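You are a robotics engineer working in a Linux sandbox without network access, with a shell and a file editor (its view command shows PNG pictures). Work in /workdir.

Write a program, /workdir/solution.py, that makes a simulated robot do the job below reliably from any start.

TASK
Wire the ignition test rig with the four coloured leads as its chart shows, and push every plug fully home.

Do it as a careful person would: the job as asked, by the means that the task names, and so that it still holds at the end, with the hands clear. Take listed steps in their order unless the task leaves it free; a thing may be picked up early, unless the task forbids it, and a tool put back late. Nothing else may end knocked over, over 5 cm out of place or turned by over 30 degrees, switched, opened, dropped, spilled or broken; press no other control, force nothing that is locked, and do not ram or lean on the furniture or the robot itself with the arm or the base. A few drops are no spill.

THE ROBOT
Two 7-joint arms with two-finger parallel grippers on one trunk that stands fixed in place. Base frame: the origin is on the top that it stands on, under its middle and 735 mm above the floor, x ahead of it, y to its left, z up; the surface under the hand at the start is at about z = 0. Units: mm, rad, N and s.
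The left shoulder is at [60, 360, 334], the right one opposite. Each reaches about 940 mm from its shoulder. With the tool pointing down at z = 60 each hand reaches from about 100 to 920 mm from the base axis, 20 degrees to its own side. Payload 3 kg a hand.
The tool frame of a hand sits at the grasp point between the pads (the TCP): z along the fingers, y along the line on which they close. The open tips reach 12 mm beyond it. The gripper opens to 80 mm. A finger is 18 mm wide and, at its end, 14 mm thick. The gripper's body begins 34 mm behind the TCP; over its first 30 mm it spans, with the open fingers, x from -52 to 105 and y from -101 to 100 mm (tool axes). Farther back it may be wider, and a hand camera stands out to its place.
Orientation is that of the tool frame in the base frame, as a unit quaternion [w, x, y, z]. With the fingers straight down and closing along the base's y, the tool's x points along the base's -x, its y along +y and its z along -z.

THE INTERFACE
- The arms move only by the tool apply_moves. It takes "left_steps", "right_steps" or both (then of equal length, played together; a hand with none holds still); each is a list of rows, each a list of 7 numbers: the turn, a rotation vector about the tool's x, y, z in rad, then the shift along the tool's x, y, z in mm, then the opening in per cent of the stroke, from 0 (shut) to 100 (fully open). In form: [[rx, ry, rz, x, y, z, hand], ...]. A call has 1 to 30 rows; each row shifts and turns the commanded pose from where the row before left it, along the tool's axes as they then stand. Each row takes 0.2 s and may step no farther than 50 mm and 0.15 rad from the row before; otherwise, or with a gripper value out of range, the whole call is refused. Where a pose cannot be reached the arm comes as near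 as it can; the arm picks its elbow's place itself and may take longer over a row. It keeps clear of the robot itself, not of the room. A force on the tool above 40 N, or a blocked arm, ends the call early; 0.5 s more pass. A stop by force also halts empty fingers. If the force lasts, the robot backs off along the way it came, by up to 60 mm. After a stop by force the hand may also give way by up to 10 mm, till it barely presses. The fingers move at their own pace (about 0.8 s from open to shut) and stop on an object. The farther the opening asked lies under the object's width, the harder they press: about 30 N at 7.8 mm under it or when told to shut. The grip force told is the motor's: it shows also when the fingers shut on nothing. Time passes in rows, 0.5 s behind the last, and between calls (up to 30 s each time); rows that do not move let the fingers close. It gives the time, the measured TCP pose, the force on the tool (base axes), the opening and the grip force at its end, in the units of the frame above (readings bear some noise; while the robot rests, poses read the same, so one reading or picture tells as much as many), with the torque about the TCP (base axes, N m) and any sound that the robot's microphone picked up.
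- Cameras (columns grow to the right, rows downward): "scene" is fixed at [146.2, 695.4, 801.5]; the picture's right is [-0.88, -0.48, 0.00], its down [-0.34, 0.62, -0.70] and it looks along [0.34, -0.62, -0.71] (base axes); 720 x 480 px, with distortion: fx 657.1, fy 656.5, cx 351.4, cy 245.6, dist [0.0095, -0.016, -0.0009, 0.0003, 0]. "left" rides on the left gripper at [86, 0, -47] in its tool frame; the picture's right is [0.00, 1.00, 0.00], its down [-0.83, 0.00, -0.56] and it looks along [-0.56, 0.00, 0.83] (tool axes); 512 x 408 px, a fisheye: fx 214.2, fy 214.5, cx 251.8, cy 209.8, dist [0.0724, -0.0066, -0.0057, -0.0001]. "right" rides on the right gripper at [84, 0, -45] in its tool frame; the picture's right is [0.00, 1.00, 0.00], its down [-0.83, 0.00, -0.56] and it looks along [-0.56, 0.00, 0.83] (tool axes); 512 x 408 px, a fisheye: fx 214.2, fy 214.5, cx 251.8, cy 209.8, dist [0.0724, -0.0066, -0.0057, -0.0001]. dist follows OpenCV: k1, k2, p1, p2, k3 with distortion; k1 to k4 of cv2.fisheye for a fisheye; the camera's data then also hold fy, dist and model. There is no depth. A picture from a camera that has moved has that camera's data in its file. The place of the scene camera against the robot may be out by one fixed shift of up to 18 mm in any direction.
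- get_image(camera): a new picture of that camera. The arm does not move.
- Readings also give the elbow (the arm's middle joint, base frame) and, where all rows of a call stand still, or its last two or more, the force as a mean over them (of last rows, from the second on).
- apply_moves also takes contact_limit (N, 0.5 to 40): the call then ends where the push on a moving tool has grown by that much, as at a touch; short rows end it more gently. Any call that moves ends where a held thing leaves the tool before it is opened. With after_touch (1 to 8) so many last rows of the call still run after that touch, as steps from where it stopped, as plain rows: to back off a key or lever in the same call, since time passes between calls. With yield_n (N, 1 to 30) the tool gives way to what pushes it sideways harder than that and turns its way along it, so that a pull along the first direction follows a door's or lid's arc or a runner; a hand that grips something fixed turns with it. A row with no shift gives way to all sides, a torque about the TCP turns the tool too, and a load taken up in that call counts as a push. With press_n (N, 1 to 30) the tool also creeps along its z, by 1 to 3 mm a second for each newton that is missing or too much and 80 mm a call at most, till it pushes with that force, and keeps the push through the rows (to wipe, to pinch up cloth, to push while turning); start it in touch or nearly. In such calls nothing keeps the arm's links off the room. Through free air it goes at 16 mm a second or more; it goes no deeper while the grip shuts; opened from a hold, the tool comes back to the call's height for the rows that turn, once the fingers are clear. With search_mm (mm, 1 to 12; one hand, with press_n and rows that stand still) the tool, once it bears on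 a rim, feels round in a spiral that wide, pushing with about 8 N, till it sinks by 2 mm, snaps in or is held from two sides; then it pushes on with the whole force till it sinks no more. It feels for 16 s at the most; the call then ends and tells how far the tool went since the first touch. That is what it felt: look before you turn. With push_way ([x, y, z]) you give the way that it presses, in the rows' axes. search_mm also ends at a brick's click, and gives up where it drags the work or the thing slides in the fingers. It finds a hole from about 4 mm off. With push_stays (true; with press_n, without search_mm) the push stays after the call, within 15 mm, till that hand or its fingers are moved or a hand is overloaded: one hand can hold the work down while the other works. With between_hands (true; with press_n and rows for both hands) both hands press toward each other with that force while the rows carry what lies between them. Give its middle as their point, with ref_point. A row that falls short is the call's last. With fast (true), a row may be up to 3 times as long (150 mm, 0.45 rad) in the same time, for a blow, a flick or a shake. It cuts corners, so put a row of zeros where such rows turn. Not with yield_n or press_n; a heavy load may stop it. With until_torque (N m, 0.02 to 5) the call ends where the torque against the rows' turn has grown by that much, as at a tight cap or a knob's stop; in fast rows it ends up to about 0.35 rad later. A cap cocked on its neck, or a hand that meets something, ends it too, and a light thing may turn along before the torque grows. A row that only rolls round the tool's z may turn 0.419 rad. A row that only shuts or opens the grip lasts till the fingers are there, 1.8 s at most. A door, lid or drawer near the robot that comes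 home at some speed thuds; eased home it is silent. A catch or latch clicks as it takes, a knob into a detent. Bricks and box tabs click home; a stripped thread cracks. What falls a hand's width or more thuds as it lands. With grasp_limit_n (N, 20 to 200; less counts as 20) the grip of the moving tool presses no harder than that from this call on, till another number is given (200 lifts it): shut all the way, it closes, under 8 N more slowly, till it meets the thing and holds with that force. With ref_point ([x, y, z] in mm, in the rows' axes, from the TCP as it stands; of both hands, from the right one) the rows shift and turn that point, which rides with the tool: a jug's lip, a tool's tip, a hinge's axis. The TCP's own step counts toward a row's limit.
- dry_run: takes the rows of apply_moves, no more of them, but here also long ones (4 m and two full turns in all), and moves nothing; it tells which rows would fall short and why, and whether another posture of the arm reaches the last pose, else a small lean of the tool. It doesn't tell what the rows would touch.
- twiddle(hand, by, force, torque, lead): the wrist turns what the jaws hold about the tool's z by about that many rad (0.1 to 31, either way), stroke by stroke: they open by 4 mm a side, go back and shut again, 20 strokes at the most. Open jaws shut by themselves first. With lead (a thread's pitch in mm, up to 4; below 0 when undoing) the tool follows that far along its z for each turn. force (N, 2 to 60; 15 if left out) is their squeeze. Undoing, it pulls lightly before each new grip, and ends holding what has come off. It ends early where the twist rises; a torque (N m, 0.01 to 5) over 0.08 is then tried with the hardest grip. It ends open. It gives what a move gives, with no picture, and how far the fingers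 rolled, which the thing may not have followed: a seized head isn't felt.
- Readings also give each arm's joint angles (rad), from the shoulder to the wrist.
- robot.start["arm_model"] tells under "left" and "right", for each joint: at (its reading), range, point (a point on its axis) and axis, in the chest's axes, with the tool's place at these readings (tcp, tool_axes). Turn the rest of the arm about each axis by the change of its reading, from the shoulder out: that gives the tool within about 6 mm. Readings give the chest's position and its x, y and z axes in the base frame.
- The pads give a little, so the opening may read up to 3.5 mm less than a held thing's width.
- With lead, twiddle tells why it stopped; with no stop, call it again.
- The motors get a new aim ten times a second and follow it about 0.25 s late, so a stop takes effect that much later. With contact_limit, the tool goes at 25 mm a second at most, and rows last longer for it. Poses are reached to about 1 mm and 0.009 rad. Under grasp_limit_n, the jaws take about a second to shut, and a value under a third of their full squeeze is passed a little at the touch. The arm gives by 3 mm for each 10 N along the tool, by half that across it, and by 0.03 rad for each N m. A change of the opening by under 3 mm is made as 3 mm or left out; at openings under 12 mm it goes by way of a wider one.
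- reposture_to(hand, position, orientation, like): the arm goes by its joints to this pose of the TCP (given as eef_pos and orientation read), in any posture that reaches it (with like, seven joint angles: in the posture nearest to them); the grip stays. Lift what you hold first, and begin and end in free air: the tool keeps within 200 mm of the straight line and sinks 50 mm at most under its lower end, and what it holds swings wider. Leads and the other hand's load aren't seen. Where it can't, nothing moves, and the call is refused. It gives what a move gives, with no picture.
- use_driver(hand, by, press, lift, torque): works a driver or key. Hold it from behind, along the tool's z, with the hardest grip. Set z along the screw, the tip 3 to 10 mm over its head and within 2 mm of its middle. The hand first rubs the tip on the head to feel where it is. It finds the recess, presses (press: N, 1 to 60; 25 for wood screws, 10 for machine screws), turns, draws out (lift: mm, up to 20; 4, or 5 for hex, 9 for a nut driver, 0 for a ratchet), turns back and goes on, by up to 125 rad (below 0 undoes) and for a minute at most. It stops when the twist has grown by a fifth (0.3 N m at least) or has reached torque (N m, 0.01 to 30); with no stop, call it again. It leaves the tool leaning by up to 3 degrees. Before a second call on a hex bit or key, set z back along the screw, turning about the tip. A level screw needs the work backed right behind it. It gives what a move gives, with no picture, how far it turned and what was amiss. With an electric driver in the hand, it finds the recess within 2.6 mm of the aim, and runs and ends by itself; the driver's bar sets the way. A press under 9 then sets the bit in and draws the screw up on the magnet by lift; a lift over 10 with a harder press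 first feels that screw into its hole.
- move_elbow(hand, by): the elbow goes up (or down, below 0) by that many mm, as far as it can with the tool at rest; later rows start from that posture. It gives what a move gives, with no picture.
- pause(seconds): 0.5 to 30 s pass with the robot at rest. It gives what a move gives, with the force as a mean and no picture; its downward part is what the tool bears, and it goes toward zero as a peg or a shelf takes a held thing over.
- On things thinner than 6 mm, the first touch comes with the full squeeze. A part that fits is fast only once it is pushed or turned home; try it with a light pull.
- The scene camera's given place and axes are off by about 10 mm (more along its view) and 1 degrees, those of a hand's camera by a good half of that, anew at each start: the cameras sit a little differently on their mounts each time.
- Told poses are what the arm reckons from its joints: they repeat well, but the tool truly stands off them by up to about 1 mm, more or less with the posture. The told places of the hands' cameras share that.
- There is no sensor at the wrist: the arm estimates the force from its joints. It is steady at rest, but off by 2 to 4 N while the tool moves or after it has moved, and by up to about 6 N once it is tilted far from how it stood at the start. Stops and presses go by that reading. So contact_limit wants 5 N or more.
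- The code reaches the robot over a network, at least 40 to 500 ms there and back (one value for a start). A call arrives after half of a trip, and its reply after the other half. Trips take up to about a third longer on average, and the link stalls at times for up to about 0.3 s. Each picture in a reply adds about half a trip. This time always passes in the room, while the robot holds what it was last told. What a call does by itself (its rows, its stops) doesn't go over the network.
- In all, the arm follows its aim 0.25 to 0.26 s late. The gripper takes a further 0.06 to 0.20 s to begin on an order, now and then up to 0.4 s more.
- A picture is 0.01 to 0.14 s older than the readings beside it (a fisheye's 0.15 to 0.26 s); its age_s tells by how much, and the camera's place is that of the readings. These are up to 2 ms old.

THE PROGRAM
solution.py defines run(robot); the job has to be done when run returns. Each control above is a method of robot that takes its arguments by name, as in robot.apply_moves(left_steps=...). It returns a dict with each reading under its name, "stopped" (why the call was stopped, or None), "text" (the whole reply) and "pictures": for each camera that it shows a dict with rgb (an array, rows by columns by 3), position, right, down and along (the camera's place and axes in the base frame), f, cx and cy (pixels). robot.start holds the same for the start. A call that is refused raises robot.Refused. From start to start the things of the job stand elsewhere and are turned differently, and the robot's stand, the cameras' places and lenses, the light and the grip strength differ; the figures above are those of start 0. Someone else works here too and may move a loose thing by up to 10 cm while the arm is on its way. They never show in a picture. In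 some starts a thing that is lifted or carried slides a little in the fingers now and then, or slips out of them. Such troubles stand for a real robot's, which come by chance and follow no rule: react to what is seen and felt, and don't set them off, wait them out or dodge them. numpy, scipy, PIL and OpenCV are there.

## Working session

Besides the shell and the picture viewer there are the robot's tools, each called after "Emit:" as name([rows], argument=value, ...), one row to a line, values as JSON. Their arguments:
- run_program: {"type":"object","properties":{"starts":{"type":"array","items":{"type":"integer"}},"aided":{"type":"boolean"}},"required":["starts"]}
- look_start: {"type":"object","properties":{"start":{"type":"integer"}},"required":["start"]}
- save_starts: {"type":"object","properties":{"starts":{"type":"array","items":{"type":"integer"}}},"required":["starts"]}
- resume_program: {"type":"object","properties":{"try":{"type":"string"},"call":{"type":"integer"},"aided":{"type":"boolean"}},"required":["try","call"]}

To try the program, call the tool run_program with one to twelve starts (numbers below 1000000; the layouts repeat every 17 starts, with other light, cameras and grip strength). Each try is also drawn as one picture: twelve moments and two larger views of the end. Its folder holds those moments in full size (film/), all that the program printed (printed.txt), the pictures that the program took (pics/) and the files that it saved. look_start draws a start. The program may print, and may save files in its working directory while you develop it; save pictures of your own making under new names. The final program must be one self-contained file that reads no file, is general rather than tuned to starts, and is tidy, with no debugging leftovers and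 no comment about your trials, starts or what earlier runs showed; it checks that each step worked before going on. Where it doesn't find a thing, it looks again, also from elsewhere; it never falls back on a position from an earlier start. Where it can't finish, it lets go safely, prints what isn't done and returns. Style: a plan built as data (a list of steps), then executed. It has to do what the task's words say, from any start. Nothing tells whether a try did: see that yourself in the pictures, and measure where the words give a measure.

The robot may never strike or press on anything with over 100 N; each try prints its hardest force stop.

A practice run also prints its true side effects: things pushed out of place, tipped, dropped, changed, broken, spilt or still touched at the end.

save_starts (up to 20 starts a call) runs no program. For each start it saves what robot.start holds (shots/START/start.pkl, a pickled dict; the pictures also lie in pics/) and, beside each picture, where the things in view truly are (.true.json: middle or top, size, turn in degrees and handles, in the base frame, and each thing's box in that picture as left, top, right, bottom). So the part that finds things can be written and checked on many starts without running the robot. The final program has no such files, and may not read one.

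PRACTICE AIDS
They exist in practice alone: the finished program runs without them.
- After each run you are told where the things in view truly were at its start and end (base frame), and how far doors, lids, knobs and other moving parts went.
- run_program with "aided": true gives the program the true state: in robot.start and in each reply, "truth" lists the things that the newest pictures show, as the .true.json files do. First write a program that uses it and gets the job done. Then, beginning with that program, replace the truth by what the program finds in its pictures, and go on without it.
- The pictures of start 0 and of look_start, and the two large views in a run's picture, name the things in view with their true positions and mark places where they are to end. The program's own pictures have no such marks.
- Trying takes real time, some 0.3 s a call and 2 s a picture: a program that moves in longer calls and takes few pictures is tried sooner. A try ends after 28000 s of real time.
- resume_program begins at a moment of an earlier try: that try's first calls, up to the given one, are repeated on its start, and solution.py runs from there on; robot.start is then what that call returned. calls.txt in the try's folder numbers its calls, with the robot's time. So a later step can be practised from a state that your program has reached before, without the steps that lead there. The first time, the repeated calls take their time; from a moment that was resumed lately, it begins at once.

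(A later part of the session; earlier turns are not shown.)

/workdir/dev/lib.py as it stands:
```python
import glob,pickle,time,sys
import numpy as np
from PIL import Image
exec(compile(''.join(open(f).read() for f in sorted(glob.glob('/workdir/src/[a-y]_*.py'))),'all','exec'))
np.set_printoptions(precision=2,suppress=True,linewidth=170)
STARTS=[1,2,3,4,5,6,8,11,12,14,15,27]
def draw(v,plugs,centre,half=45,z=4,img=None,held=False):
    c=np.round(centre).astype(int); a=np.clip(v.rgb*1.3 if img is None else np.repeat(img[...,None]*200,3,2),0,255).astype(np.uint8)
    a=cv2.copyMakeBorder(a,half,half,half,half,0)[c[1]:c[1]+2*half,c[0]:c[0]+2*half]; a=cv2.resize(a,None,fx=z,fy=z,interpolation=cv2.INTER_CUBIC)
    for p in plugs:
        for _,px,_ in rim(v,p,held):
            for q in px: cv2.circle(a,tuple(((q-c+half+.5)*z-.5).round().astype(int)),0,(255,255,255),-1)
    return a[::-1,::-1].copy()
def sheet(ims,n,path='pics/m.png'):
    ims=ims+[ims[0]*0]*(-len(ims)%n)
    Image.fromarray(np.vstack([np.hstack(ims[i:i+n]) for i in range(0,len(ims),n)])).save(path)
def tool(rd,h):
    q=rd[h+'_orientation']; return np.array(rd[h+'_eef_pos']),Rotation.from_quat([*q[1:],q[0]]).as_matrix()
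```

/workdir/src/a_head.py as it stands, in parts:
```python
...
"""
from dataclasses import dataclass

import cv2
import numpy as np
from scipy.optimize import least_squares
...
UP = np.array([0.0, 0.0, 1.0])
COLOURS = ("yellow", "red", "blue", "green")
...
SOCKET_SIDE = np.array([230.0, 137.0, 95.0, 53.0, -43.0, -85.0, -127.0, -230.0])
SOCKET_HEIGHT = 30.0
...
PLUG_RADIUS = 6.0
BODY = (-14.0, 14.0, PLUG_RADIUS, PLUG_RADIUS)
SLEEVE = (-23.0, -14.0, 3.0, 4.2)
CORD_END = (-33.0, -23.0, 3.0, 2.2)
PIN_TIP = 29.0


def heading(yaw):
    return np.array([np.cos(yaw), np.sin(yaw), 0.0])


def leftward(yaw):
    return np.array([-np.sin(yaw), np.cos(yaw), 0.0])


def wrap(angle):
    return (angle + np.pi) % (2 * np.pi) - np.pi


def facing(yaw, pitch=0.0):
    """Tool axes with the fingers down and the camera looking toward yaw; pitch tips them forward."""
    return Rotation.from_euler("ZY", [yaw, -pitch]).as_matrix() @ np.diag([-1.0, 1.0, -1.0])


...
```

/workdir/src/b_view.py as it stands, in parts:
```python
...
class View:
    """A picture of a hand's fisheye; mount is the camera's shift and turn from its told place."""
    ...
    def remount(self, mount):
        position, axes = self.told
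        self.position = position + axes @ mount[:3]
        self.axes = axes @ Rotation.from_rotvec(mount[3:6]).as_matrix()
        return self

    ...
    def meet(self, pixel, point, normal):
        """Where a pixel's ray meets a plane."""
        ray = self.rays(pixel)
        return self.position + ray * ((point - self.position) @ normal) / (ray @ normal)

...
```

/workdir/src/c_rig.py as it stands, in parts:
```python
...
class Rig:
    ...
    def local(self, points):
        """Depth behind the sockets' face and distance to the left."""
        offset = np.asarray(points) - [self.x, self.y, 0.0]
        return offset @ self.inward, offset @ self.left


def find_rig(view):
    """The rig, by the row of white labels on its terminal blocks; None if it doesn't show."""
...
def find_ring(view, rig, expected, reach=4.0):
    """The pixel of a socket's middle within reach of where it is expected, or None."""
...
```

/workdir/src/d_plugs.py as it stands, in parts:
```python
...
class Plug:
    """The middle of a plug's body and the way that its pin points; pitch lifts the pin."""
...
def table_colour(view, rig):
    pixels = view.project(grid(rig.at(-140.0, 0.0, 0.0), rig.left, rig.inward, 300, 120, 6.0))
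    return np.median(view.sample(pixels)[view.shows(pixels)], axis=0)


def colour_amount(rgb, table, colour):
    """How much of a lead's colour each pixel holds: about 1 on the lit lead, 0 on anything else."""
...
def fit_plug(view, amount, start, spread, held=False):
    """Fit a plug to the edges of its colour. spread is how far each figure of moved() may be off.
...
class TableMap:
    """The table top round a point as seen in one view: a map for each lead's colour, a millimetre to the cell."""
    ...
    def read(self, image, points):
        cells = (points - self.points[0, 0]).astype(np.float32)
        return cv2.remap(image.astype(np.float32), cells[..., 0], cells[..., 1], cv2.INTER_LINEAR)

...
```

View /workdir/pics/m.png

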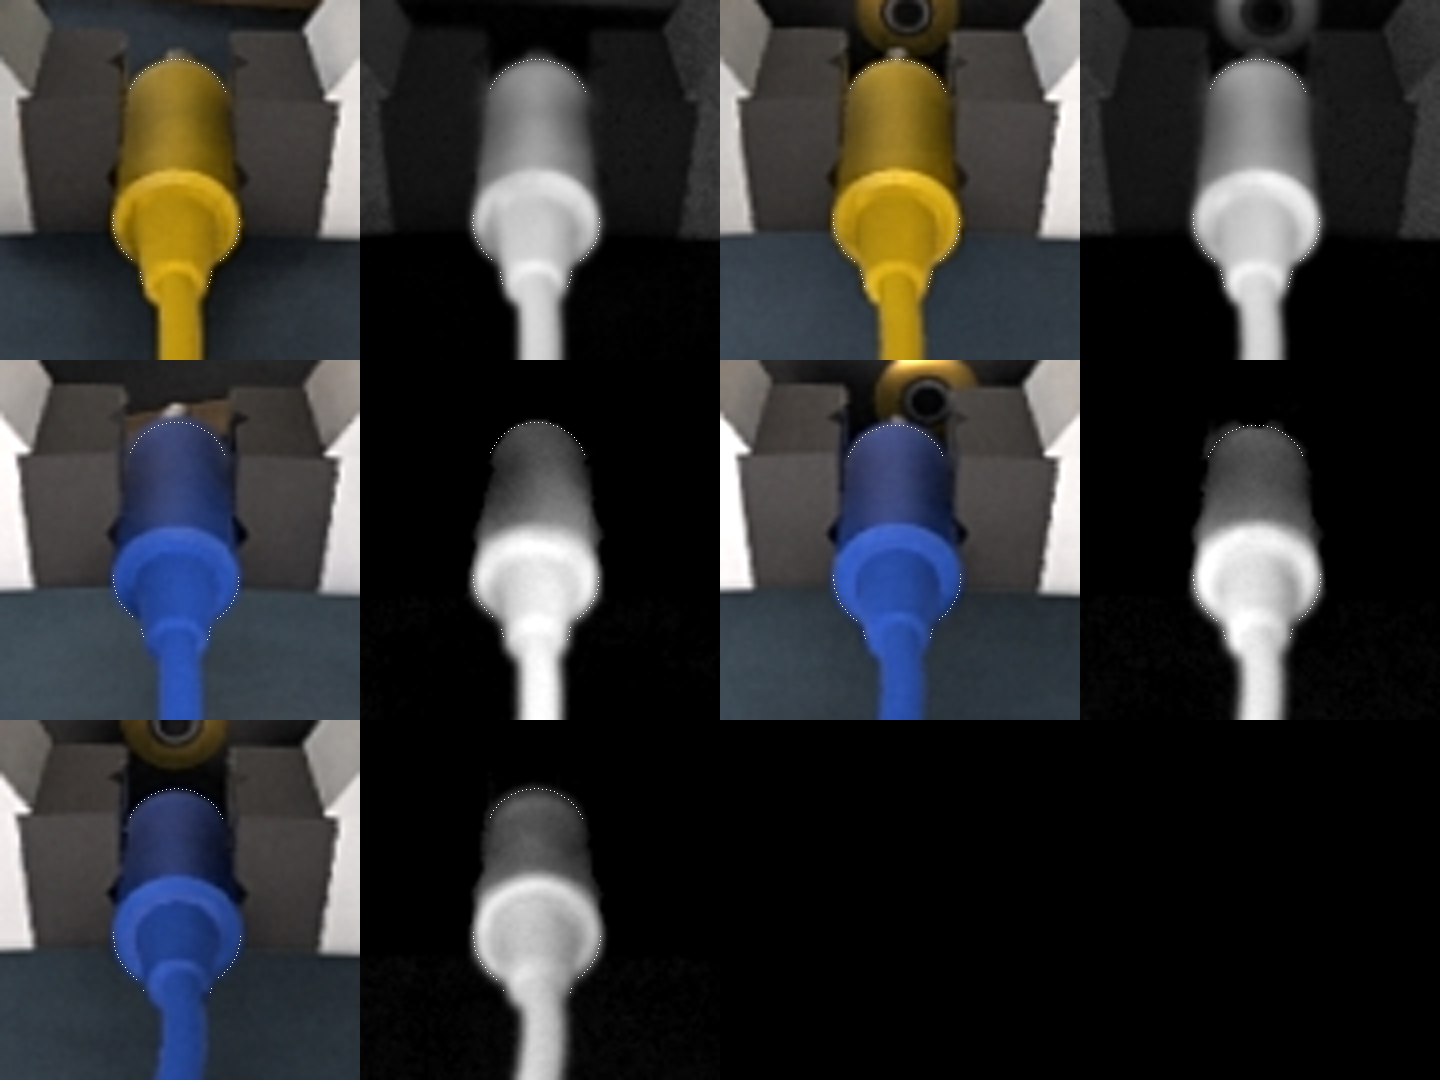

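```bash
cd /workdir && ls runs/005_start0 runs/005_start0/pics | head -30; cat runs/005_start0/pics/001_left.json 2>/dev/null || cat $(ls runs/005_start0/pics/*.json | sed -n 5p); python3 - <<'E'
import pickle
L=pickle.load(open('/workdir/runs/004_start1/log.pkl','rb'))
print({k:v for k,v in L[0]['pictures'][L[0]['cam']].items() if k!='rgb'})
print(L[0]['truth'][:2], type(L[0]['truth']))
for l in L: print(l['cam'],l['tag'],l['read'][l['cam']+'_eef_pos'],l['read'][l['cam']+'_joint angles'])
E
cat dev/t3.py
```

```text
runs/005_start0:
calls.txt
film
film.png
log.pkl
pics
printed.txt
solution.py

runs/005_start0/pics:
000_left.json
000_left.png
000_right.json
000_right.png
000_scene.json
000_scene.png
006_left.json
006_left.png
008_left.json
008_left.png
010_left.json
010_left.png
013_left.json
013_left.png
015_left.json
015_left.png
020_left.json
020_left.png
025_left.json
025_left.png
{"position": [239.6, 39.8, 61.4], "right": [0.4071, 0.9133, -0.0004], "down": [0.7559, -0.3368, 0.5615], "along": [0.5127, -0.2289, -0.8275], "f": 214.2, "cx": 251.8, "cy": 209.8, "fy": 214.5, "dist": [0.0724, -0.0066, -0.0057, -0.0001], "model": "fisheye", "age_s": 0.193}{'position': array([274.2,  38.8, 276.8]), 'right': array([-2.1e-03,  1.0e+00, -5.0e-04]), 'down': array([0.8265, 0.002 , 0.5631]), 'along': array([ 5.631e-01,  7.000e-04, -8.265e-01]), 'f': 214.2, 'cx': 251.8, 'cy': 209.8, 'fy': 214.5, 'dist': array([ 0.0724, -0.0066, -0.0057, -0.0001]), 'model': 'fisheye', 'age_s': 0.209}
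[{'name': 'yellow patch lead', 'centre': [252.0, 209.0, 3.0], 'corners': [[328.0, 189.0, 6.0], [312.0, 259.0, 6.0], [205.0, 231.0, 2.0], [227.0, 165.0, 2.0]], 'top_z': 6.0}, {'name': 'yellow plug', 'centre': [337.0, 265.0, 6.0], 'size': [12.0, 12.0, 52.0], 'yaw': -77.0, 'tilt': 90, 'foot_top_z': [0.0, 12.0]}] <class 'list'>
left survey [359.7, 39.5, 229.5] [0.319, -0.194, 0.504, 2.555, 0.136, 0.761, 0.719]
left chart [370.4, 40.2, 249.7] [-0.131, -0.559, 1.049, 2.796, -0.52, 0.208, 1.443]
left cal [399.5, 130.4, 109.8] [-1.192, -0.384, 1.782, 2.831, -0.684, -0.176, 1.367]
left cal [389.7, 169.8, 95.1] [-1.543, -0.11, 2.107, 2.808, -0.164, 0.239, 1.424]
left cal [389.8, 90.3, 94.4] [-1.911, -0.169, 2.686, 2.71, 0.412, 0.148, -0.318]
left cal [385.2, 129.8, 75.4] [-1.641, -0.248, 2.381, 2.693, 0.562, 0.312, 0.215]
left plugs [384.9, 130.3, 129.5] [-1.347, 0.058, 1.937, 2.733, -0.127, 0.433, 0.705]
right survey [359.2, -39.7, 230.3] [0.421, -0.19, 0.405, 2.557, 0.108, 0.761, 0.74]
right chart [369.3, -40.1, 250.2] [-0.049, -0.489, 0.935, 2.772, -0.742, 0.264, 1.607]
right cal [399.8, -69.6, 110.2] [-1.309, -0.332, 1.99, 2.679, -0.857, -0.01, 1.606]
right cal [389.6, -29.5, 95.2] [-2.046, -0.227, 2.876, 2.592, 0.208, 0.194, -0.059]
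right cal [389.4, -110.0, 95.3] [-1.26, -0.307, 2.068, 2.683, 0.424, 0.326, 1.122]
right cal [384.1, -69.8, 75.1] [-1.696, -0.297, 2.52, 2.581, 0.518, 0.361, 0.351]
right plugs [384.5, -69.8, 130.6] [-1.506, -0.099, 2.264, 2.613, 0.18, 0.471, 0.595]
exec(open('dev/lib.py').read())
out={}
for s in STARTS:
    L=pickle.load(open(f'runs/004_start{s}/log.pkl','rb'))
    for h in ('left','right'):
        V=[View(l['pictures'][h]) for l in L if l['cam']==h]
        t=time.time(); rig=find_rig(V[0]); t1=time.time()
        r=calibrate(V[2:6],rig)
        if r is None: print(s,h,rig,None); continue
        m,g=r; out[s,h]=(m,(g.x,g.y,g.yaw))
        v=V[6].remount(m); 
        tr=[l for l in L if l['cam']==h][6]['truth']
        pts=grid(np.array([g.x-110,g.y,0]),np.array([0,1.,0]),np.array([1.,0,0]),200,80,2)
        px=v.project(pts); tab=np.median(v.sample(px)[v.shows(px)],axis=0)
        cols={}
        for th in tr if isinstance(tr,list) else tr['things']:
            if 'plug' in th['name']:
                a=heading(np.radians(th['yaw']+90)); px=v.project(grid(np.array(th['centre'])-3*a,a,np.cross(UP,a),10,3,1))
                if v.shows(px).all(): cols[th['name'][0]]=v.sample(px).mean((0,1))/tab
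        print(s,h[0],np.array([(g.x-15+25)%50-25,(g.y+5+25)%50-25,np.degrees(g.yaw)]),f'{time.time()-t1:.1f}',tab.round(),*[f'{k}{v}' for k,v in cols.items()])
pickle.dump(out,open('dev/cal.pkl','wb'))
```

```bash
cd /workdir && sed -n '/^def run/,$p' runs/004_start1/solution.py
```

```text
def run(robot):
    x = X(robot); x.quiet = 1
    for h, s in (('left', 1), ('right', -1)):
        x.go(h, [360, s * 380, 250], ori())
    for h, s in (('left', 1), ('right', -1)):
        x.go(h, [360, s * 40, 230], ori(), still=2); x.snap(h, 'survey')
        x.go(h, [370, s * 40, 250], ori(0, 42), still=2); x.snap(h, 'chart')
        y = 30 + s * 100
        x.go(h, [400, y, 110], ori(0, 25), still=2); x.snap(h, 'cal')
        x.go(h, [390, y + 40, 95], ori(40, 8), still=2); x.snap(h, 'cal')
        x.go(h, [390, y - 40, 95], ori(-40, 8), still=2); x.snap(h, 'cal')
        x.go(h, [385, y, 75], ori(0, 0), still=2); x.snap(h, 'cal')
        x.go(h, [385, y, 130], ori(0, 0), still=2); x.snap(h, 'plugs')
        x.go(h, [360, s * 380, 250], ori())
    x.save()
```

```bash
cd /workdir && cat > src/e_arm.py <<'E'
# ---------------------------------------------------------------- the arms

class Trouble(Exception):
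    """Something didn't come off, or isn't where it should be."""


class Arm:
    """One arm with its camera. It keeps the commanded pose, from which the rows of a move are reckoned."""

    def __init__(self, robot, side):
        self.robot, self.side = robot, side
        self.sign = 1 if side == "left" else -1
        self.shoulder = np.add(robot.start["arm_model"][side]["point"][1], robot.start["chest position"])
        self.opening = STROKE
        self.mount, self.rig, self.table = np.zeros(6), None, None
        self._read(robot.start)
        self.aim = self.position, self.axes

    def _read(self, reply):
        w, x, y, z = reply[f"{self.side}_orientation"]
        self.axes = Rotation.from_quat([x, y, z, w]).as_matrix()
        self.position = np.array(reply[f"{self.side}_eef_pos"], float)
        self.force = np.array(reply[f"{self.side}_contact_force"], float)
        self.joints = np.array(reply[f"{self.side}_joint angles"], float)
        self.width = reply[f"{self.side}_grip_width"]

    def _play(self, motions, **options):
        """Play rows of turn and shift; returns why they were stopped, or None."""
        rows = [[*map(float, motion), 100.0 * self.opening / STROKE] for motion in motions]
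        for first in range(0, len(rows), 30):
            reply = self.robot.apply_moves(**{f"{self.side}_steps": rows[first:first + 30]}, **options)
            self._read(reply)
            if reply["stopped"] or "press_n" in options:
                self.aim = self.position, self.axes
                return reply["stopped"]
        return None

    def push(self, position, axes=None, step=40.0, **options):
        """Go straight toward a pose, whatever is met on the way; returns why the move was stopped, or None."""
        start, start_axes = self.aim
        axes = start_axes if axes is None else axes
        turn = Rotation.from_matrix(start_axes.T @ axes).as_rotvec()
        count = int(np.ceil(max(1.0, np.linalg.norm(position - start) / step, np.linalg.norm(turn) / 0.13)))
        motions = [[*turn / count, *(position - start) @ start_axes @ Rotation.from_rotvec(turn * row / count).as_matrix() / count]
                   for row in range(count)]
        self.aim = position, axes
        return self._play(motions + [np.zeros(6)] * 2, **options)

    def move(self, position, axes=None, step=40.0, exact=False, **options):
        """Go straight to a pose through free air."""
        stopped = self.push(position, axes, step, **options)
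        miss = np.linalg.norm(self.position - position)
        if stopped or miss > 6.0:
            self.aim = self.position, self.axes
            raise Trouble(f"the {self.side} hand didn't get to {position.round()}: {stopped or 'out of reach'}")
        if exact and miss > 0.5:
            self.aim = self.position, self.aim[1]
            self.move(position, step=step, **options)

    def rise(self, height):
        """Go straight up, unless the hand is that high already."""
        if self.position[2] < height - 2:
            self.move(np.array([*self.aim[0][:2], height]), step=20.0)

    def grip(self, opening):
        self.opening = opening
        self._play([np.zeros(6)] * 3)

    def feel_in(self, way, force, search):
        """Press along a way and feel round in a spiral till what is held sinks in."""
        self._play([np.zeros(6)] * 5, press_n=force, push_way=list(map(float, way @ self.aim[1])), search_mm=search)

    def reach(self, point):
        return np.linalg.norm((point - self.shoulder)[:2])

    def look(self):
        return View(self.robot.get_image(camera=self.side)["pictures"][self.side], self.mount)


E
cat > src/f_order.py <<'E'
# ---------------------------------------------------------------- the order of the work

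def seated(rig, colour, socket):
    """A plug that is home in a socket."""
    return Plug(colour, rig.socket(socket) - BODY[1] * rig.inward, rig.yaw)


def lead_points(first, second):
    """Points along a lead from pin to pin, with its cord in an even bow."""
    t = np.linspace(0, 1, 50)[:, None]
    blend = np.hstack([(1 - t) ** 3, 3 * t * (1 - t) ** 2, 3 * t ** 2 * (1 - t), t ** 3])
    bows = [blend @ [first.at(SLEEVE[0]), first.at(SLEEVE[0] - pull), second.at(SLEEVE[0] - pull), second.at(SLEEVE[0])]
            for pull in range(20, 220, 10)]
    cord = min(bows, key=lambda bow: abs(np.linalg.norm(np.diff(bow, axis=0), axis=1).sum() - CORD_LENGTH))
    return np.vstack([cord, [plug.at(along) for plug in (first, second) for along in range(-20, 30, 8)]])


def crowding(plug, points):
    """How much the points are in the way of fingers that take this plug, from 0 to 1."""
    offsets = points - plug.centre
    nearest = np.hypot(offsets @ heading(plug.yaw) / 40.0, offsets @ leftward(plug.yaw) / 55.0).min()
    return max(0.0, 1.0 - nearest) ** 2


def best_order(rig, places):
    """The order of the sockets in which the cords come least in the way of the plugs still to be taken.

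    places gives for each socket its plug as it lies now.
    """
    home = {socket: seated(rig, plug.colour, socket) for socket, plug in places.items()}
    pairs = [pair for pair in combinations(sorted(places), 2) if places[pair[0]].colour == places[pair[1]].colour]

    @lru_cache(maxsize=None)
    def in_the_way(socket, pair, wired):
        ends = [(home if end in wired else places)[end] for end in pair]
        return crowding(places[socket], lead_points(*ends))

    @lru_cache(maxsize=None)
    def finish(done, last):
        options = []
        for socket in set(places) - done:
            cost = sum(in_the_way(socket, pair, done & set(pair)) for pair in pairs if socket not in pair)
            cost += 0.0 if last is None else 0.002 * abs(socket - last)
            rest_cost, rest = finish(done | {socket}, socket)
            options.append((cost + rest_cost, [socket] + rest))
        return min(options, default=(0.0, []))

    return finish(frozenset(), None)


E
cat > src/g_job.py <<'E'
# ---------------------------------------------------------------- the job

GRASP_HEIGHT, CARRY_HEIGHT, SURVEY_HEIGHT = 14.0, 64.0, 230.0
GRASP_ALONG = -1.5
FINGER_ROOM = 28.0
STANDOFF = 22.0
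CALIBRATION_POSES = ((-10.0, 0.0, 110.0, 0.0, 0.44), (-15.0, 40.0, 95.0, 0.7, 0.14), (-15.0, -40.0, 95.0, -0.7, 0.14),
                     (-25.0, 0.0, 75.0, 0.0, 0.0))


class Job:
    def __init__(self, robot):
        self.arms = {side: Arm(robot, side) for side in ("left", "right")}
        self.arm = None
        self.chart = None
        self.wired = set()

    def park(self, side):
        arm = self.arms[side]
        arm.rise(120.0)
        arm.move(np.array([430.0, arm.sign * 400.0, 520.0]), facing(0.0))
        if self.arm is arm:
            self.arm = None

    def use(self, side):
        if self.arm is not self.arms[side]:
            if self.arm:
                self.park(self.arm.side)
            self.arm = self.arms[side]
        return self.arm

    def use_for(self, *points):
        if self.arm and min(map(self.arm.reach, points)) > 400:
            return self.arm
        return self.use(max(self.arms, key=lambda side: min(map(self.arms[side].reach, points))))

    def calibrate(self, side):
        arm = self.use(side)
        arm.move(np.array([360.0, -arm.sign * 40.0, SURVEY_HEIGHT]), facing(0.0))
        overview = arm.look()
        rig = find_rig(overview)
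        if rig is None:
            raise Trouble("the rig doesn't show")
        views = []
        for depth, aside, height, yaw, pitch in CALIBRATION_POSES:
            arm.move(rig.at(depth, aside - arm.sign * 80.0, height), facing(rig.yaw + yaw, pitch))
            views.append(arm.look())
        found = calibrate(views, rig)
        if found is None:
            raise Trouble("the sockets don't show")
        arm.mount, arm.rig = found
        arm.table = table_colour(overview.remount(arm.mount), arm.rig)

    def read_chart(self):
        arm = self.arm
        arm.move(arm.rig.at(-30.0, -arm.sign * 80.0, 250.0), facing(arm.rig.yaw, 0.7))
        self.chart = read_chart(arm.look(), arm.rig)
        if self.chart is None:
            raise Trouble("the chart can't be read")

    def table_map(self, view, middle, half_depth, half_width):
        arm = self.arm
        wired = [seated(arm.rig, self.chart[socket], socket) for socket in self.wired]
        return TableMap(view, arm.rig, arm.table, middle, half_depth, half_width, wired)

    def survey(self, aside):
        arm = self.arm
        arm.rise(CARRY_HEIGHT)
        arm.move(arm.rig.at(-30.0, aside, SURVEY_HEIGHT), facing(arm.rig.yaw))
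        return self.table_map(arm.look(), arm.rig.at(-110.0, aside, 0.0), 170, 400)

    def sockets_for(self, colour):
        return [socket for socket, own in enumerate(self.chart) if own == colour and socket not in self.wired]

    def find_places(self):
        table = self.survey(-self.arm.sign * 20.0)
        places = {}
        for colour in COLOURS:
            sockets = self.sockets_for(colour)
            plugs = table.plugs(colour)[:len(sockets)]
            places.update(zip(sockets, sorted(plugs, key=lambda plug: -self.arm.rig.local(plug.centre)[1])))
        return places

    def find_plug(self, socket):
        colour = self.chart[socket]
        sockets = self.sockets_for(colour)
        aside = np.clip(SOCKET_SIDE[socket], -150, 150)
        plugs = self.survey(aside).plugs(colour)[:len(sockets)]
        if not plugs:
            raise Trouble(f"no loose {colour} plug shows")
        plugs.sort(key=lambda plug: -self.arm.rig.local(plug.centre)[1])
        return plugs[0] if socket == sockets[0] else plugs[-1]

    def fit(self, view, start, spread, held=False):
        return fit_plug(view, colour_amount(view.rgb, self.arm.table, start.colour).astype(np.float32), start, spread, held)

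    def pick(self, plug):
        arm = self.arm
        arm.rise(110.0)
        arm.opening = FINGER_ROOM
        arm.move(plug.centre * [1, 1, 0] + 50.0 * arm.rig.inward + 110.0 * UP, facing(arm.rig.yaw))
        view = arm.look()
        table = self.table_map(view, plug.centre, 110, 110)
        near = min(table.plugs(plug.colour), key=lambda other: np.linalg.norm(other.centre - plug.centre), default=None)
        if near is None or np.linalg.norm(near.centre - plug.centre) > 25:
            raise Trouble(f"the {plug.colour} plug isn't where it was")
        plug, _ = self.fit(view, near, [3, 3, 0.3, 0.1, 0.01])
        foot = plug.at(GRASP_ALONG) * [1, 1, 0]
        arm.move(foot + 90.0 * UP, facing(plug.yaw))
        arm.move(foot + 50.0 * UP, step=20.0)
        plug, share = self.fit(arm.look(), plug, [3, 3, 0.3, 0.1, 0.01])
        if share < 0.5:
            raise Trouble(f"the {plug.colour} plug isn't where it was")
        foot = plug.at(GRASP_ALONG) * [1, 1, 0]
        arm.move(foot + 22.0 * UP, facing(plug.yaw), step=10.0, contact_limit=8.0)
        arm.push(foot + GRASP_HEIGHT * UP, step=2.0, contact_limit=8.0)
        arm.grip(0.0)
        if not 10.0 < arm.width < 12.6:
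            raise Trouble(f"the {plug.colour} plug isn't well in the fingers")
        lying = Plug(plug.colour, arm.position * [1, 1, 0] - GRASP_ALONG * heading(plug.yaw) + PLUG_RADIUS * UP, plug.yaw)
        seen, share = self.fit(arm.look(), lying, [5, 2, 4, 0.02, 0.15], True)
        return self.in_hand(lying), self.in_hand(seen)

    def in_hand(self, plug):
        """A plug's ends in the tool's axes."""
        return (np.array([plug.centre, plug.at(PIN_TIP)]) - self.arm.position) @ self.arm.axes

    def from_hand(self, colour, ends):
        centre, tip = self.arm.position + ends @ self.arm.axes.T
        way = tip - centre
        return Plug(colour, centre, np.arctan2(way[1], way[0]), np.arctan2(way[2], np.hypot(*way[:2])))

    def insert(self, socket, true, seen):
        arm, rig, colour = self.arm, self.arm.rig, self.chart[socket]
        axes = facing(rig.yaw)
        standoff = rig.socket(socket) - STANDOFF * rig.inward - axes @ true[1]
        arm.rise(CARRY_HEIGHT)
        arm.move(np.array([*standoff[:2], CARRY_HEIGHT]), axes, step=20.0)
        arm.move(standoff, step=10.0, contact_limit=10.0)
        view = arm.look()
        now, share = self.fit(view, self.from_hand(colour, seen), [5, 2, 4, 0.02, 0.15], True)
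        ends = self.in_hand(now) + (true - seen) * [1, 0, 1]
        ring = find_ring(view, rig, rig.socket(socket))
        hole = rig.socket(socket) if ring is None else view.meet(ring, rig.socket(socket), rig.inward)
        self.note(socket, true, seen, self.in_hand(now), share, hole - rig.socket(socket), ring)
        touch = np.array([*hole[:2], SOCKET_HEIGHT]) - axes @ ends[1]
        arm.move(touch - 4.0 * rig.inward, step=6.0, exact=True)
        arm.push(touch + 4.0 * rig.inward, step=1.5)
        self.note('entry', arm.position - touch, arm.force)
        if (arm.position - touch) @ rig.inward < 2.0:
            arm.push(touch - 1.0 * rig.inward, step=2.0)
            arm.feel_in(rig.inward, 15.0, 5.0)
            self.note('search', arm.position - touch, arm.force)
            if (arm.position - touch) @ rig.inward < 2.5:
                raise Trouble("no entry")
        line = arm.position - ((arm.position - touch) @ rig.inward) * rig.inward
        for depth in (10.0, 15.0, 18.0, 20.0):
            arm.push(line + depth * rig.inward, step=1.5)
            self.note('push', depth, arm.position - touch, arm.force)
        arm.push(arm.position, step=2.0)
        arm.grip(FINGER_ROOM - 4)
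        self.wired.add(socket)
        home = seated(rig, colour, socket)
        self.note('open', self.fit(arm.look(), home, [5, 2, 0.3, 0.01, 0.01])[0].centre - home.centre)
        arm.move(home.at(BODY[0] - 10.5) + 4.0 * UP, axes, step=6.0)
        arm.grip(0.0)
        self.note('sleeve', arm.width, arm.force)
        for depth in (3.0, 6.0, 8.0):
            arm.push(home.at(BODY[0] - 10.5 + depth) + 4.0 * UP, step=1.0)
            self.note('shoulder', depth, arm.position - home.at(BODY[0] - 9), arm.force, arm.width)
        arm.push(arm.position - 0.5 * rig.inward, step=2.0)
        arm.grip(FINGER_ROOM - 4)
        self.note('open', self.fit(arm.look(), home, [5, 2, 0.3, 0.01, 0.01])[0].centre - home.centre)
        arm.rise(CARRY_HEIGHT)

    def wire(self, socket):
        self.use_for(self.arm.rig.socket(socket) - 100 * self.arm.rig.inward)
        plug = self.find_plug(socket)
        self.use_for(self.arm.rig.socket(socket), plug.centre)
        self.insert(socket, *self.pick(plug))

    def note(self, *args):
        pass


def run(robot):
    job = Job(robot)
    job.park("left")
    job.park("right")
    job.calibrate("left")
    job.calibrate("right")
    job.read_chart()
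    cost, order = best_order(job.arm.rig, job.find_places())
    job.note(cost, order)
    for socket in order:
        for attempt in range(2):
            try:
                job.wire(socket)
                break
            except Trouble as trouble:
                print(socket, trouble)
                job.arm.grip(FINGER_ROOM)
                job.arm.rise(CARRY_HEIGHT)
    job.survey(0.0)
    job.park(job.arm.side)
E
python3 - <<'E'
import re
s=open('/workdir/src/a_head.py').read()
s=s.replace("from dataclasses import dataclass\n","from dataclasses import dataclass\nfrom functools import lru_cache\nfrom itertools import combinations\n")
s=s.replace("PIN_TIP = 29.0\n","PIN_TIP = 29.0\nCORD_LENGTH = 280.0\n\nSTROKE = 80.0\n")
open('/workdir/src/a_head.py','w').write(s)
E
cat > dev/wrap.py <<'E'


# ======== development instrumentation
import pickle as _pickle, traceback as _tb
np.set_printoptions(precision=2, suppress=True, linewidth=200)
_log = open('log.txt', 'w'); _state = {'n': 0, 'truth': None, 't': 0}
def _fmt(a):
    if isinstance(a, Plug): return f'<{a.colour[0]} {a.centre.round(1)} {np.degrees(a.yaw):.1f} {np.degrees(a.pitch):.1f}>'
    if isinstance(a, (View, TableMap, Arm)): return type(a).__name__
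    if isinstance(a, float): return f'{a:.2f}'
    if isinstance(a, (tuple, list)): return '(' + ', '.join(map(_fmt, a)) + ')'
    if isinstance(a, dict): return '{' + ', '.join(f'{k}:{_fmt(v)}' for k, v in a.items()) + '}'
    return str(a).replace('\n', '')
def _w(*a): _log.write(f"[{_state['n']} {_state['t']:.0f}s] " + ' '.join(map(_fmt, a)) + '\n'); _log.flush()
Job.note = lambda self, *a: _w('  note', *a)
class _Proxy:
    def __init__(s, r): s._r = r; s.start = r.start; s.Refused = r.Refused
    def __getattr__(s, name):
        f = getattr(s._r, name)
        def call(**kw):
            r = f(**kw); _state['n'] += 1; _state['t'] = r.get('time_s', _state['t'])
            if name == 'get_image':
                _state['truth'] = r.get('truth')
                _w('   picture', kw['camera'], ' '.join(f"{t['name'][0]}{[int(v) for v in t['centre']]}{(t['yaw']+270)%360-180:.0f}/{t['tilt']}".replace(' ', '') for t in (r.get('truth') or []) if 'plug' in t['name']))
            else:
                h = kw.get('hand') or ('left' if 'left_steps' in kw else 'right')
                if f'{h}_eef_pos' in r: _w('    ', name[:5], h[0], r[f'{h}_eef_pos'], 'F', r[f'{h}_contact_force'], 'w', r[f'{h}_grip_width'], 'j', np.round(r[f'{h}_joint angles'], 1), 'STOP ' + r['stopped'] if r['stopped'] else '')
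            return r
        return call
def _trace(cls, name):
    f = getattr(cls, name)
    def g(self, *a, **k):
        if name not in _QUIET: _w('>', name, *a)
        try: r = f(self, *a, **k)
        except Trouble as e:
            _w('!', name, e); raise
        if r is not None and not isinstance(r, (Arm, TableMap)): _w('<', name, r)
        if name == 'calibrate': _pickle.dump({s: (a.mount, a.rig and (a.rig.x, a.rig.y, a.rig.yaw), a.table) for s, a in self.arms.items()}, open('cal.pkl', 'wb')); _w('cal', self.arm.mount, self.arm.rig)
        return r
    setattr(cls, name, g)
_QUIET = ('fit',)
for _n in list(vars(Job)):
    if not _n.startswith('_') and callable(getattr(Job, _n)) and _n not in ('note', 'use', 'use_for', 'table_map', 'sockets_for', 'in_hand', 'from_hand'): _trace(Job, _n)
_run = run
def run(robot):
    try: _run(_Proxy(robot))
    except Exception: _w(_tb.format_exc()); raise
E
cat > dev/build.sh <<'E'
#!/bin/bash
cd /workdir
cat src/[a-y]_*.py > solution.py
[ "$1" = final ] || cat dev/wrap.py $1 >> solution.py
python3 -m py_compile solution.py && rm -rf __pycache__ && wc -l solution.py
E
chmod +x dev/build.sh; dev/build.sh
cat > dev/t7.py <<'E'
exec(open('dev/lib.py').read())
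import json
RIG={}
for s in range(17):
    T={}
    for f in glob.glob(f'shots/{s}/pics/*.true.json'):
        for t in json.load(open(f))['things']:
            if 'plug' in t['name']: T[(t['name'],tuple(t['centre']))]=t
    cal=pickle.load(open('dev/cal.pkl','rb'))
    k=s if s!=10 else 27
    if (k,'left') not in cal and s: continue
    g=Rig(*cal[k,'left'][1]) if s else Rig(415,45,0)
    chart='yellow yellow red blue red blue green green'.split(); places={}
    for c in COLOURS:
        P=sorted([Plug(c,np.array(t['centre'])-3*heading(np.radians(t['yaw']+90)),np.radians(t['yaw']+90)) for t in T.values() if t['name'].startswith(c)],key=lambda p:-p.centre[1])
        places.update(zip([i for i in range(8) if chart[i]==c],P))
    t=time.time(); print(s,round(g.x),round(g.y),best_order(g,places),f'{time.time()-t:.2f}')
E
python3 dev/t7.py
```

```text
810 solution.py
0 415 45 (np.float64(0.4226148167044163), [0, 2, 1, 3, 4, 5, 6, 7]) 0.10
1 416 45 (np.float64(0.07575128453189903), [0, 1, 2, 3, 5, 4, 6, 7]) 0.10
2 415 46 (np.float64(0.26468093895011313), [0, 2, 1, 4, 3, 5, 6, 7]) 0.10
3 415 -4 (np.float64(0.42001152229876987), [5, 6, 7, 4, 2, 3, 1, 0]) 0.09
4 415 45 (np.float64(0.38330807716860016), [5, 6, 7, 4, 3, 2, 1, 0]) 0.11
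5 415 -4 (np.float64(0.12974644537239174), [0, 1, 2, 3, 5, 4, 6, 7]) 0.10
6 366 45 (np.float64(0.25035121520140097), [0, 1, 4, 3, 2, 5, 6, 7]) 0.09
8 416 46 (np.float64(0.2706554670606255), [0, 2, 1, 3, 5, 4, 6, 7]) 0.10
10 413 47 (np.float64(0.36819755620063677), [0, 2, 1, 3, 5, 4, 6, 7]) 0.09
11 414 -55 (np.float64(1.1007059177233471), [0, 2, 1, 4, 3, 5, 6, 7]) 0.09
12 416 -56 (np.float64(0.2610636501136771), [0, 1, 2, 3, 5, 4, 6, 7]) 0.09
14 366 -5 (np.float64(0.021133358881687977), [7, 6, 5, 4, 2, 3, 1, 0]) 0.09
15 416 45 (np.float64(0.3219674462607933), [0, 2, 1, 3, 4, 5, 6, 7]) 0.09
```

Emit:
run_program(starts=[0], aided=true)

```text
start 0: the program ran to its end; ended at 440 s after 303 calls; force stops 0; side effects: none; picture: runs/006_start0/film.png
truly, at the start (base frame, mm): yellow patch lead middle [265.0, 231.0, 3.0]; yellow plug middle [354.0, 280.0, 6.0], turned -82.0 degrees; yellow plug middle [364.0, 209.0, 6.0], turned -82.0 degrees; red patch lead middle [214.0, 106.0, 4.0]; red plug middle [313.0, 139.0, 6.0], turned -94.0 degrees; red plug middle [305.0, 66.0, 6.0], turned -89.0 degrees; blue patch lead middle [223.0, 10.0, 4.0]; blue plug middle [322.0, 2.0, 6.0], turned -114.0 degrees; blue plug middle [297.0, -62.0, 6.0], turned -115.0 degrees; green patch lead middle [210.0, -132.0, 3.0]; green plug middle [311.0, -125.0, 6.0], turned -107.0 degrees; green plug middle [291.0, -194.0, 6.0], turned -107.0 degrees
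truly, at the end (base frame, mm): yellow patch lead middle [311.0, 229.0, 14.0]; yellow plug middle [404.0, 275.0, 30.0], turned -90.0 degrees; yellow plug middle [404.0, 182.0, 30.0], turned -90.0 degrees; red patch lead middle [313.0, 71.0, 15.0]; red plug middle [404.0, 140.0, 30.0], turned -90.0 degrees; red plug middle [403.0, 2.0, 30.0], turned -90.0 degrees; blue patch lead middle [314.0, 30.0, 14.0]; blue plug middle [404.0, 98.0, 30.0], turned -90.0 degrees; blue plug middle [404.0, -40.0, 29.0], turned -90.0 degrees; green patch lead middle [309.0, -133.0, 14.0]; green plug middle [403.0, -82.0, 30.0], turned -90.0 degrees; green plug middle [400.0, -185.0, 29.0], turned -90.0 degrees
```

View /workdir/runs/006_start0/film.png

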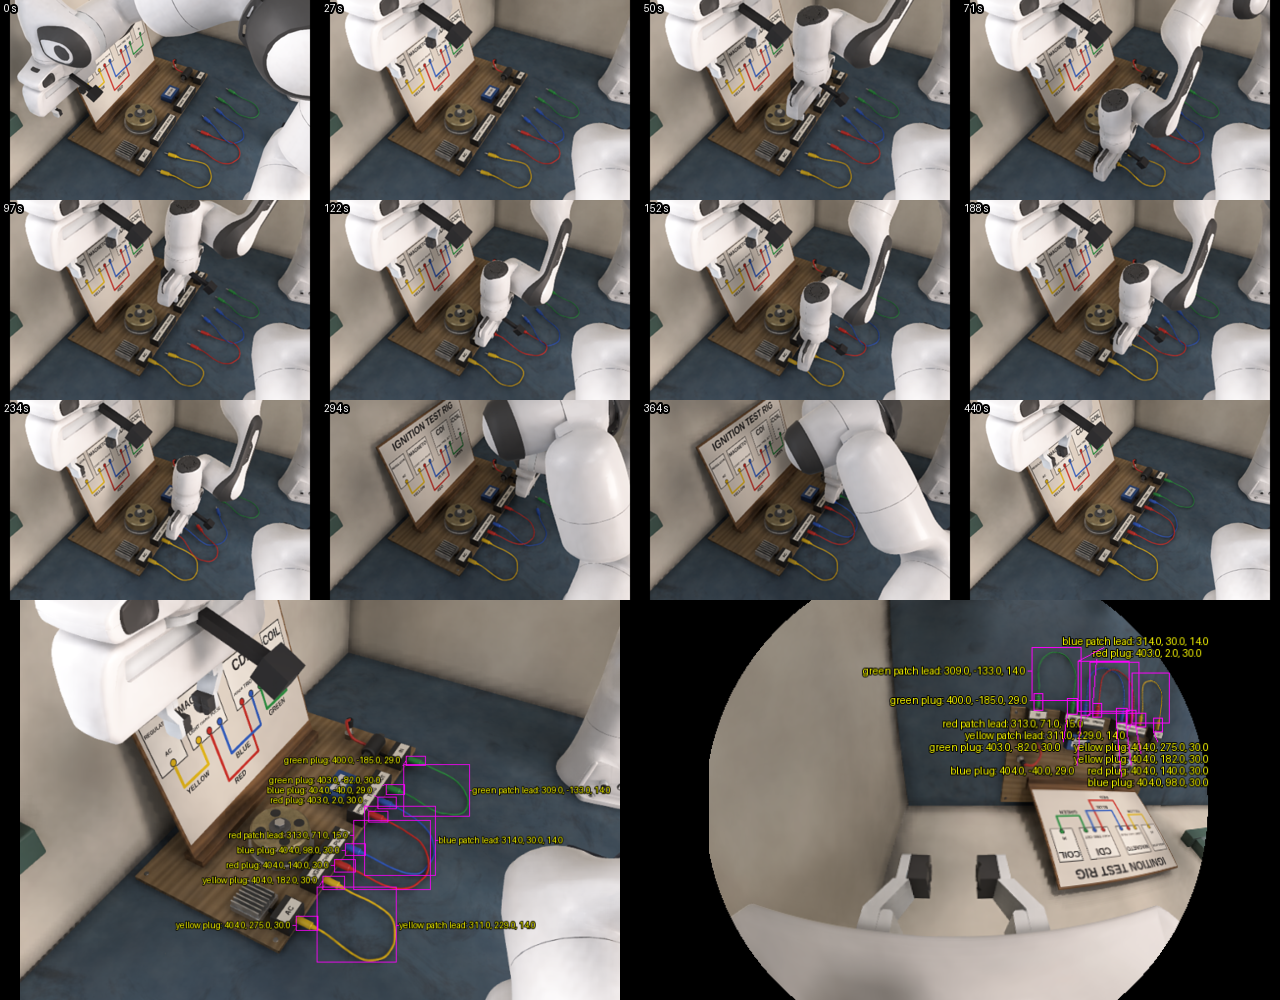

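```bash
cd /workdir && grep -E "note|!|> wire|cal |STOP" runs/006_start0/log.txt | cut -c1-230; wc -l src/*
```

```text
[12 20s] cal [ 0.45 -2.99  5.13  0.01 -0.01 -0.01] Rig(x=np.float64(415.16761144634415), y=np.float64(44.656477874744354), yaw=np.float64(-0.0069449590499462005))
[24 41s] cal [  1.82   6.57 -16.4   -0.01  -0.    -0.  ] Rig(x=np.float64(414.96214852889716), y=np.float64(45.13564561812365), yaw=np.float64(-0.0007055871048819148))
[28 46s]   note 0.43 (0, 2, 1, 3, 4, 5, 6, 7)
[28 46s] > wire 0
[43 66s]   note 0 [[ -1.5   -0.03   8.1 ] [-30.5    0.05   8.11]] [[  1.5    0.44   6.02] [-27.41   0.57   8.36]] [[  1.55   0.26   5.36] [-27.34   0.42   7.83]] 1.00 [ 0.    0.03 -0.02] [251.14 318.7 ]
[46 71s]   note entry [3.51 0.54 0.52] [-3.4  0.4 -0.5]
[47 73s]   note push 10.00 [8.31 0.64 0.62] [-4.9 -1.9 -0.1]
[48 75s]   note push 15.00 [10.11  0.64  0.52] [-11.3  -4.6   1.6]
[49 76s]   note push 18.00 [13.31  0.64  0.52] [-10.1  -5.1   1.2]
[50 78s]   note push 20.00 [15.01  0.64  0.62] [-11.7  -3.9   1.3]
[53 81s]   note open [-2.19  0.25  2.77]
[55 84s]   note sleeve 6.10 [ 1.5 -0.5 -0.7]
[56 86s]   note shoulder 3.00 [-1.92 -0.06  3.7 ] [-3.4 -2.3  0.2] 6.10
[57 88s]   note shoulder 6.00 [-1.82  0.24  3.6 ] [-10.3  -3.9   1.9] 6.10
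[58 89s]   note shoulder 8.00 [-1.82  0.64  3.5 ] [-14.7  -5.5   2.8] 6.10
[61 93s]   note open [-3.72  0.15  3.23]
[62 94s] > wire 2
[77 113s]   note 2 [[ -1.5    0.     7.9 ] [-30.5    0.06   7.9 ]] [[ -0.7    0.48   5.96] [-29.63   0.57   7.97]] [[ -0.06   0.12   5.76] [-28.99   0.19   7.78]] 1.00 [-0.   -0.01 -0.19] [249.51 320.5 ]
[80 118s]   note entry [2.83 0.24 0.39] [-3.5 -0.2  0.3]
[81 120s]   note push 10.00 [7.63 0.24 0.29] [-8.3 -1.4 -1.1]
[82 122s]   note push 15.00 [8.73 0.54 0.39] [-15.1  -3.4   0.9]
[83 124s]   note push 18.00 [13.13  0.24  0.39] [-12.6   0.3   0.4]
[84 125s]   note push 20.00 [13.13  0.24  0.39] [-18.   -1.5   2. ]
[87 128s]   note open [-0.32  0.26  0.15]
[89 132s]   note sleeve 6.20 [ 1.4 -0.5 -0.4]
[90 134s]   note shoulder 3.00 [-1.43 -0.16  4.  ] [-7.4 -1.5  1.1] 6.20
[91 135s]   note shoulder 6.00 [-1.33  0.04  4.1 ] [-11.7  -2.4   0.5] 6.20
[92 137s]   note shoulder 8.00 [-1.33  0.14  4.1 ] [-16.7  -3.7   1.9] 6.20
[95 140s]   note open [-0.87  0.13  0.3 ]
[96 142s] > wire 1
[111 160s]   note 1 [[ -1.5   -0.04   9.1 ] [-30.5   -0.08   9.11]] [[  1.64   0.28   6.66] [-27.25   0.18   9.1 ]] [[  1.65   0.12   6.45] [-27.26   0.01   8.85]] 1.00 [ 0.    0.05 -0.18] [250.4  317.33]
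[114 165s]   note entry [3.04 0.11 0.14] [-3.7  0.8 -0.6]
[115 167s]   note push 10.00 [ 8.74  0.21 -0.06] [-4.9 -0.5  1.6]
[116 169s]   note push 15.00 [10.14  0.01  0.24] [-11.1  -1.1   2.5]
[117 170s]   note push 18.00 [14.84  0.01  0.14] [-9.9 -0.4  1.1]
[118 172s]   note push 20.00 [15.34  0.11  0.04] [-12.5  -1.1   1.9]
[121 175s]   note open [-1.55  0.39  2.44]
[123 178s]   note sleeve 6.20 [ 0.2 -1.2  1.9]
[124 180s]   note shoulder 3.00 [-1.26  0.24  4.6 ] [-5.4 -2.6  2.9] 6.20
[125 182s]   note shoulder 6.00 [-1.26  0.34  4.6 ] [-13.3  -4.5   5. ] 6.20
[126 183s]   note shoulder 8.00 [-1.26  0.64  4.2 ] [-17.8  -5.6   5.8] 6.20
[129 187s]   note open [-3.69  0.47  3.06]
[130 188s] > wire 3
[145 208s]   note 3 [[ -1.48   0.01   7.7 ] [-30.48   0.     7.78]] [[  1.02   0.07   5.54] [-27.82   0.06   8.55]] [[  1.37  -0.09   5.34] [-27.53  -0.16   7.78]] 1.00 [ 0.    0.   -0.11] [250.71 319.31]
[147 212s]   note entry [3.48 0.08 0.3 ] [-4.6  0.   1.7]
[148 214s]   note push 10.00 [8.48 0.18 0.4 ] [-5.7 -0.9  1.9]
[149 216s]   note push 15.00 [10.08 -0.02  0.5 ] [-12.6  -1.3   3.6]
[150 218s]   note push 18.00 [14.78  0.08  0.5 ] [-10.1  -1.1   2.3]
[151 219s]   note push 20.00 [14.98  0.08  0.5 ] [-13.7  -3.7   4.1]
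[154 222s]   note open [-0.58  0.24 -0.22]
[156 225s]   note sleeve 6.20 [2.4 0.1 0.9]
[157 227s]   note shoulder 3.00 [-1.   -0.16  4.8 ] [-3.8 -1.   2.1] 6.20
[158 229s]   note shoulder 6.00 [-0.8   0.04  4.3 ] [-12.   -2.2   4.5] 6.20
[159 230s]   note shoulder 8.00 [-0.8   0.04  4.2 ] [-15.2  -2.3   5.2] 6.20
[162 234s]   note open [-0.57  0.15 -0.11]
[163 236s] > wire 4
[178 255s]   note 4 [[ -1.5    0.     9.1 ] [-30.5    0.01   9.1 ]] [[  1.34  -0.32   6.76] [-27.54  -0.25   9.37]] [[  1.97  -0.01   6.32] [-26.91  -0.07   8.92]] 1.00 [ 0.    0.01 -0.03] [250.54 317.09]
[181 261s]   note entry [ 3.54  0.17 -0.05] [-1.4 -0.9  1. ]
[182 262s]   note push 10.00 [7.74 0.27 0.05] [-5.6 -1.7  2.4]
[183 264s]   note push 15.00 [ 9.74 -0.03  0.35] [-13.3  -3.6   4.9]
[184 266s]   note push 18.00 [10.74  0.37  0.15] [-17.8  -3.1   4.7]
[185 267s]   note push 20.00 [13.84  0.07  0.25] [-17.   -2.2   4.7]
[188 270s]   note open [-1.39  0.6   0.38]
[190 274s]   note sleeve 6.50 [2.3 0.1 1.2]
[191 276s]   note shoulder 3.00 [-1.83  0.64  4.1 ] [-7.7  0.   3.2] 6.50
[192 277s]   note shoulder 6.00 [-1.63  0.54  3.6 ] [-13.4  -1.3   4.8] 6.40
[193 279s]   note shoulder 8.00 [-1.63  0.54  3.6 ] [-18.5  -0.8   4.4] 6.40
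[196 282s]   note open [-3.48  0.51  0.87]
[197 284s] > wire 5
[213 310s]   note 5 [[ -1.52   0.02   9.3 ] [-30.52   0.14   9.25]] [[  0.7    0.02   7.43] [-28.23   0.07   9.36]] [[  0.72   0.26   7.31] [-28.2    0.24   9.45]] 1.00 [-0.   -0.39  0.41] [249.95 348.53]
[216 316s]   note entry [ 2.91  0.05 -0.23] [-5.1  2.9 -0.6]
[217 318s]   note push 10.00 [ 7.71 -0.05 -0.03] [-9.   4.1  1. ]
[218 319s]   note push 15.00 [ 9.31 -0.35  0.07] [-16.7   5.5   3.4]
[219 321s]   note push 18.00 [12.11 -0.25 -0.13] [-17.6   5.3   3.2]
[220 322s]   note push 20.00 [13.81 -0.25 -0.13] [-18.    5.3   4.4]
[223 325s]   note open [-0.69 -0.36  0.05]
[225 329s]   note sleeve 6.50 [-0.7  1.2 -1. ]
[226 330s]   note shoulder 3.00 [-0.98 -0.42  4.3 ] [-6.5  1.8  0.4] 6.50
[227 332s]   note shoulder 6.00 [-0.88 -0.52  4.  ] [-12.9   1.5  -0.4] 6.50
[228 334s]   note shoulder 8.00 [-0.58 -0.62  3.  ] [-18.    1.4   0.4] 6.50
[231 337s]   note open [-2.41 -0.26 -0.06]
[232 338s] > wire 6
[247 357s]   note 6 [[ -1.48   0.02   8.4 ] [-30.48   0.1    8.47]] [[  0.87   0.42   6.69] [-28.08   0.38   8.5 ]] [[  1.9    0.42   6.13] [-27.03   0.34   8.19]] 0.98 [-0.  -0.2  0.6] [249.36 350.5 ]
[250 362s]   note entry [3.15 0.08 0.34] [-5.3  0.1 -0.3]
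[251 364s]   note push 10.00 [ 7.55 -0.22  0.24] [-8.4  1.4 -0.4]
[252 366s]   note push 15.00 [ 9.35 -0.12  0.44] [-18.1   3.2   1.9]
[253 368s]   note push 18.00 [12.05 -0.12  0.44] [-19.3   3.9   2.4]
[254 369s]   note push 20.00 [13.85 -0.12  0.14] [-18.5   3.8   2.6]
[257 372s]   note open [-0.85 -0.3   0.42]
[259 376s]   note sleeve 6.60 [-1.5  0.3 -2.6]
[260 377s]   note shoulder 3.00 [-0.39 -0.42  3.4 ] [-6.8  0.8 -1.4] 6.60
[261 379s]   note shoulder 6.00 [-0.39 -0.62  3.2 ] [-13.4   0.8  -2.2] 6.60
[262 380s]   note shoulder 8.00 [-0.29 -0.82  3.1 ] [-18.6   1.6  -1.7] 6.60
[265 384s]   note open [-1.8  -0.59  0.01]
[266 385s] > wire 7
[281 405s]   note 7 [[ -1.5    0.     7.5 ] [-30.5    0.04   7.5 ]] [[  2.33  -0.22   5.13] [-26.58  -0.49   7.3 ]] [[  2.32   0.38   4.95] [-26.6   -0.02   7.13]] 0.98 [-0.   -0.29  0.99] [249.92 353.35]
[284 410s]   note entry [ 3.95 -0.51 -0.13] [-1.2  0.5 -2.2]
[285 412s]   note push 10.00 [ 7.55 -0.61 -0.03] [-5.6  4.7  0.7]
[286 414s]   note push 15.00 [11.05 -0.61  0.17] [-9.8  5.7  1.7]
[287 416s]   note push 18.00 [12.15 -0.61  0.07] [-13.2   5.4   2.6]
[288 417s]   note push 20.00 [12.75 -0.61 -0.03] [-16.7   7.9   3.9]
[291 420s]   note open [-3.2  -0.35  0.29]
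[293 424s]   note sleeve 11.00 [ 0.  -0.3 -2.4]
[294 425s]   note shoulder 3.00 [-1.37 -0.12  4.  ] [-4.8  0.6 -1.6] 11.00
[295 427s]   note shoulder 6.00 [-1.27 -0.82  3.1 ] [-11.8   2.   -0.5] 11.00
[296 428s]   note shoulder 8.00 [-1.27 -0.72  3.1 ] [-14.7   1.   -1.6] 11.00
[299 432s]   note open [-3.46 -0.55 -0.27]
   68 src/a_head.py
   61 src/b_view.py
  127 src/c_rig.py
  173 src/d_plugs.py
   79 src/e_arm.py
   50 src/f_order.py
  205 src/g_job.py
  763 total
```

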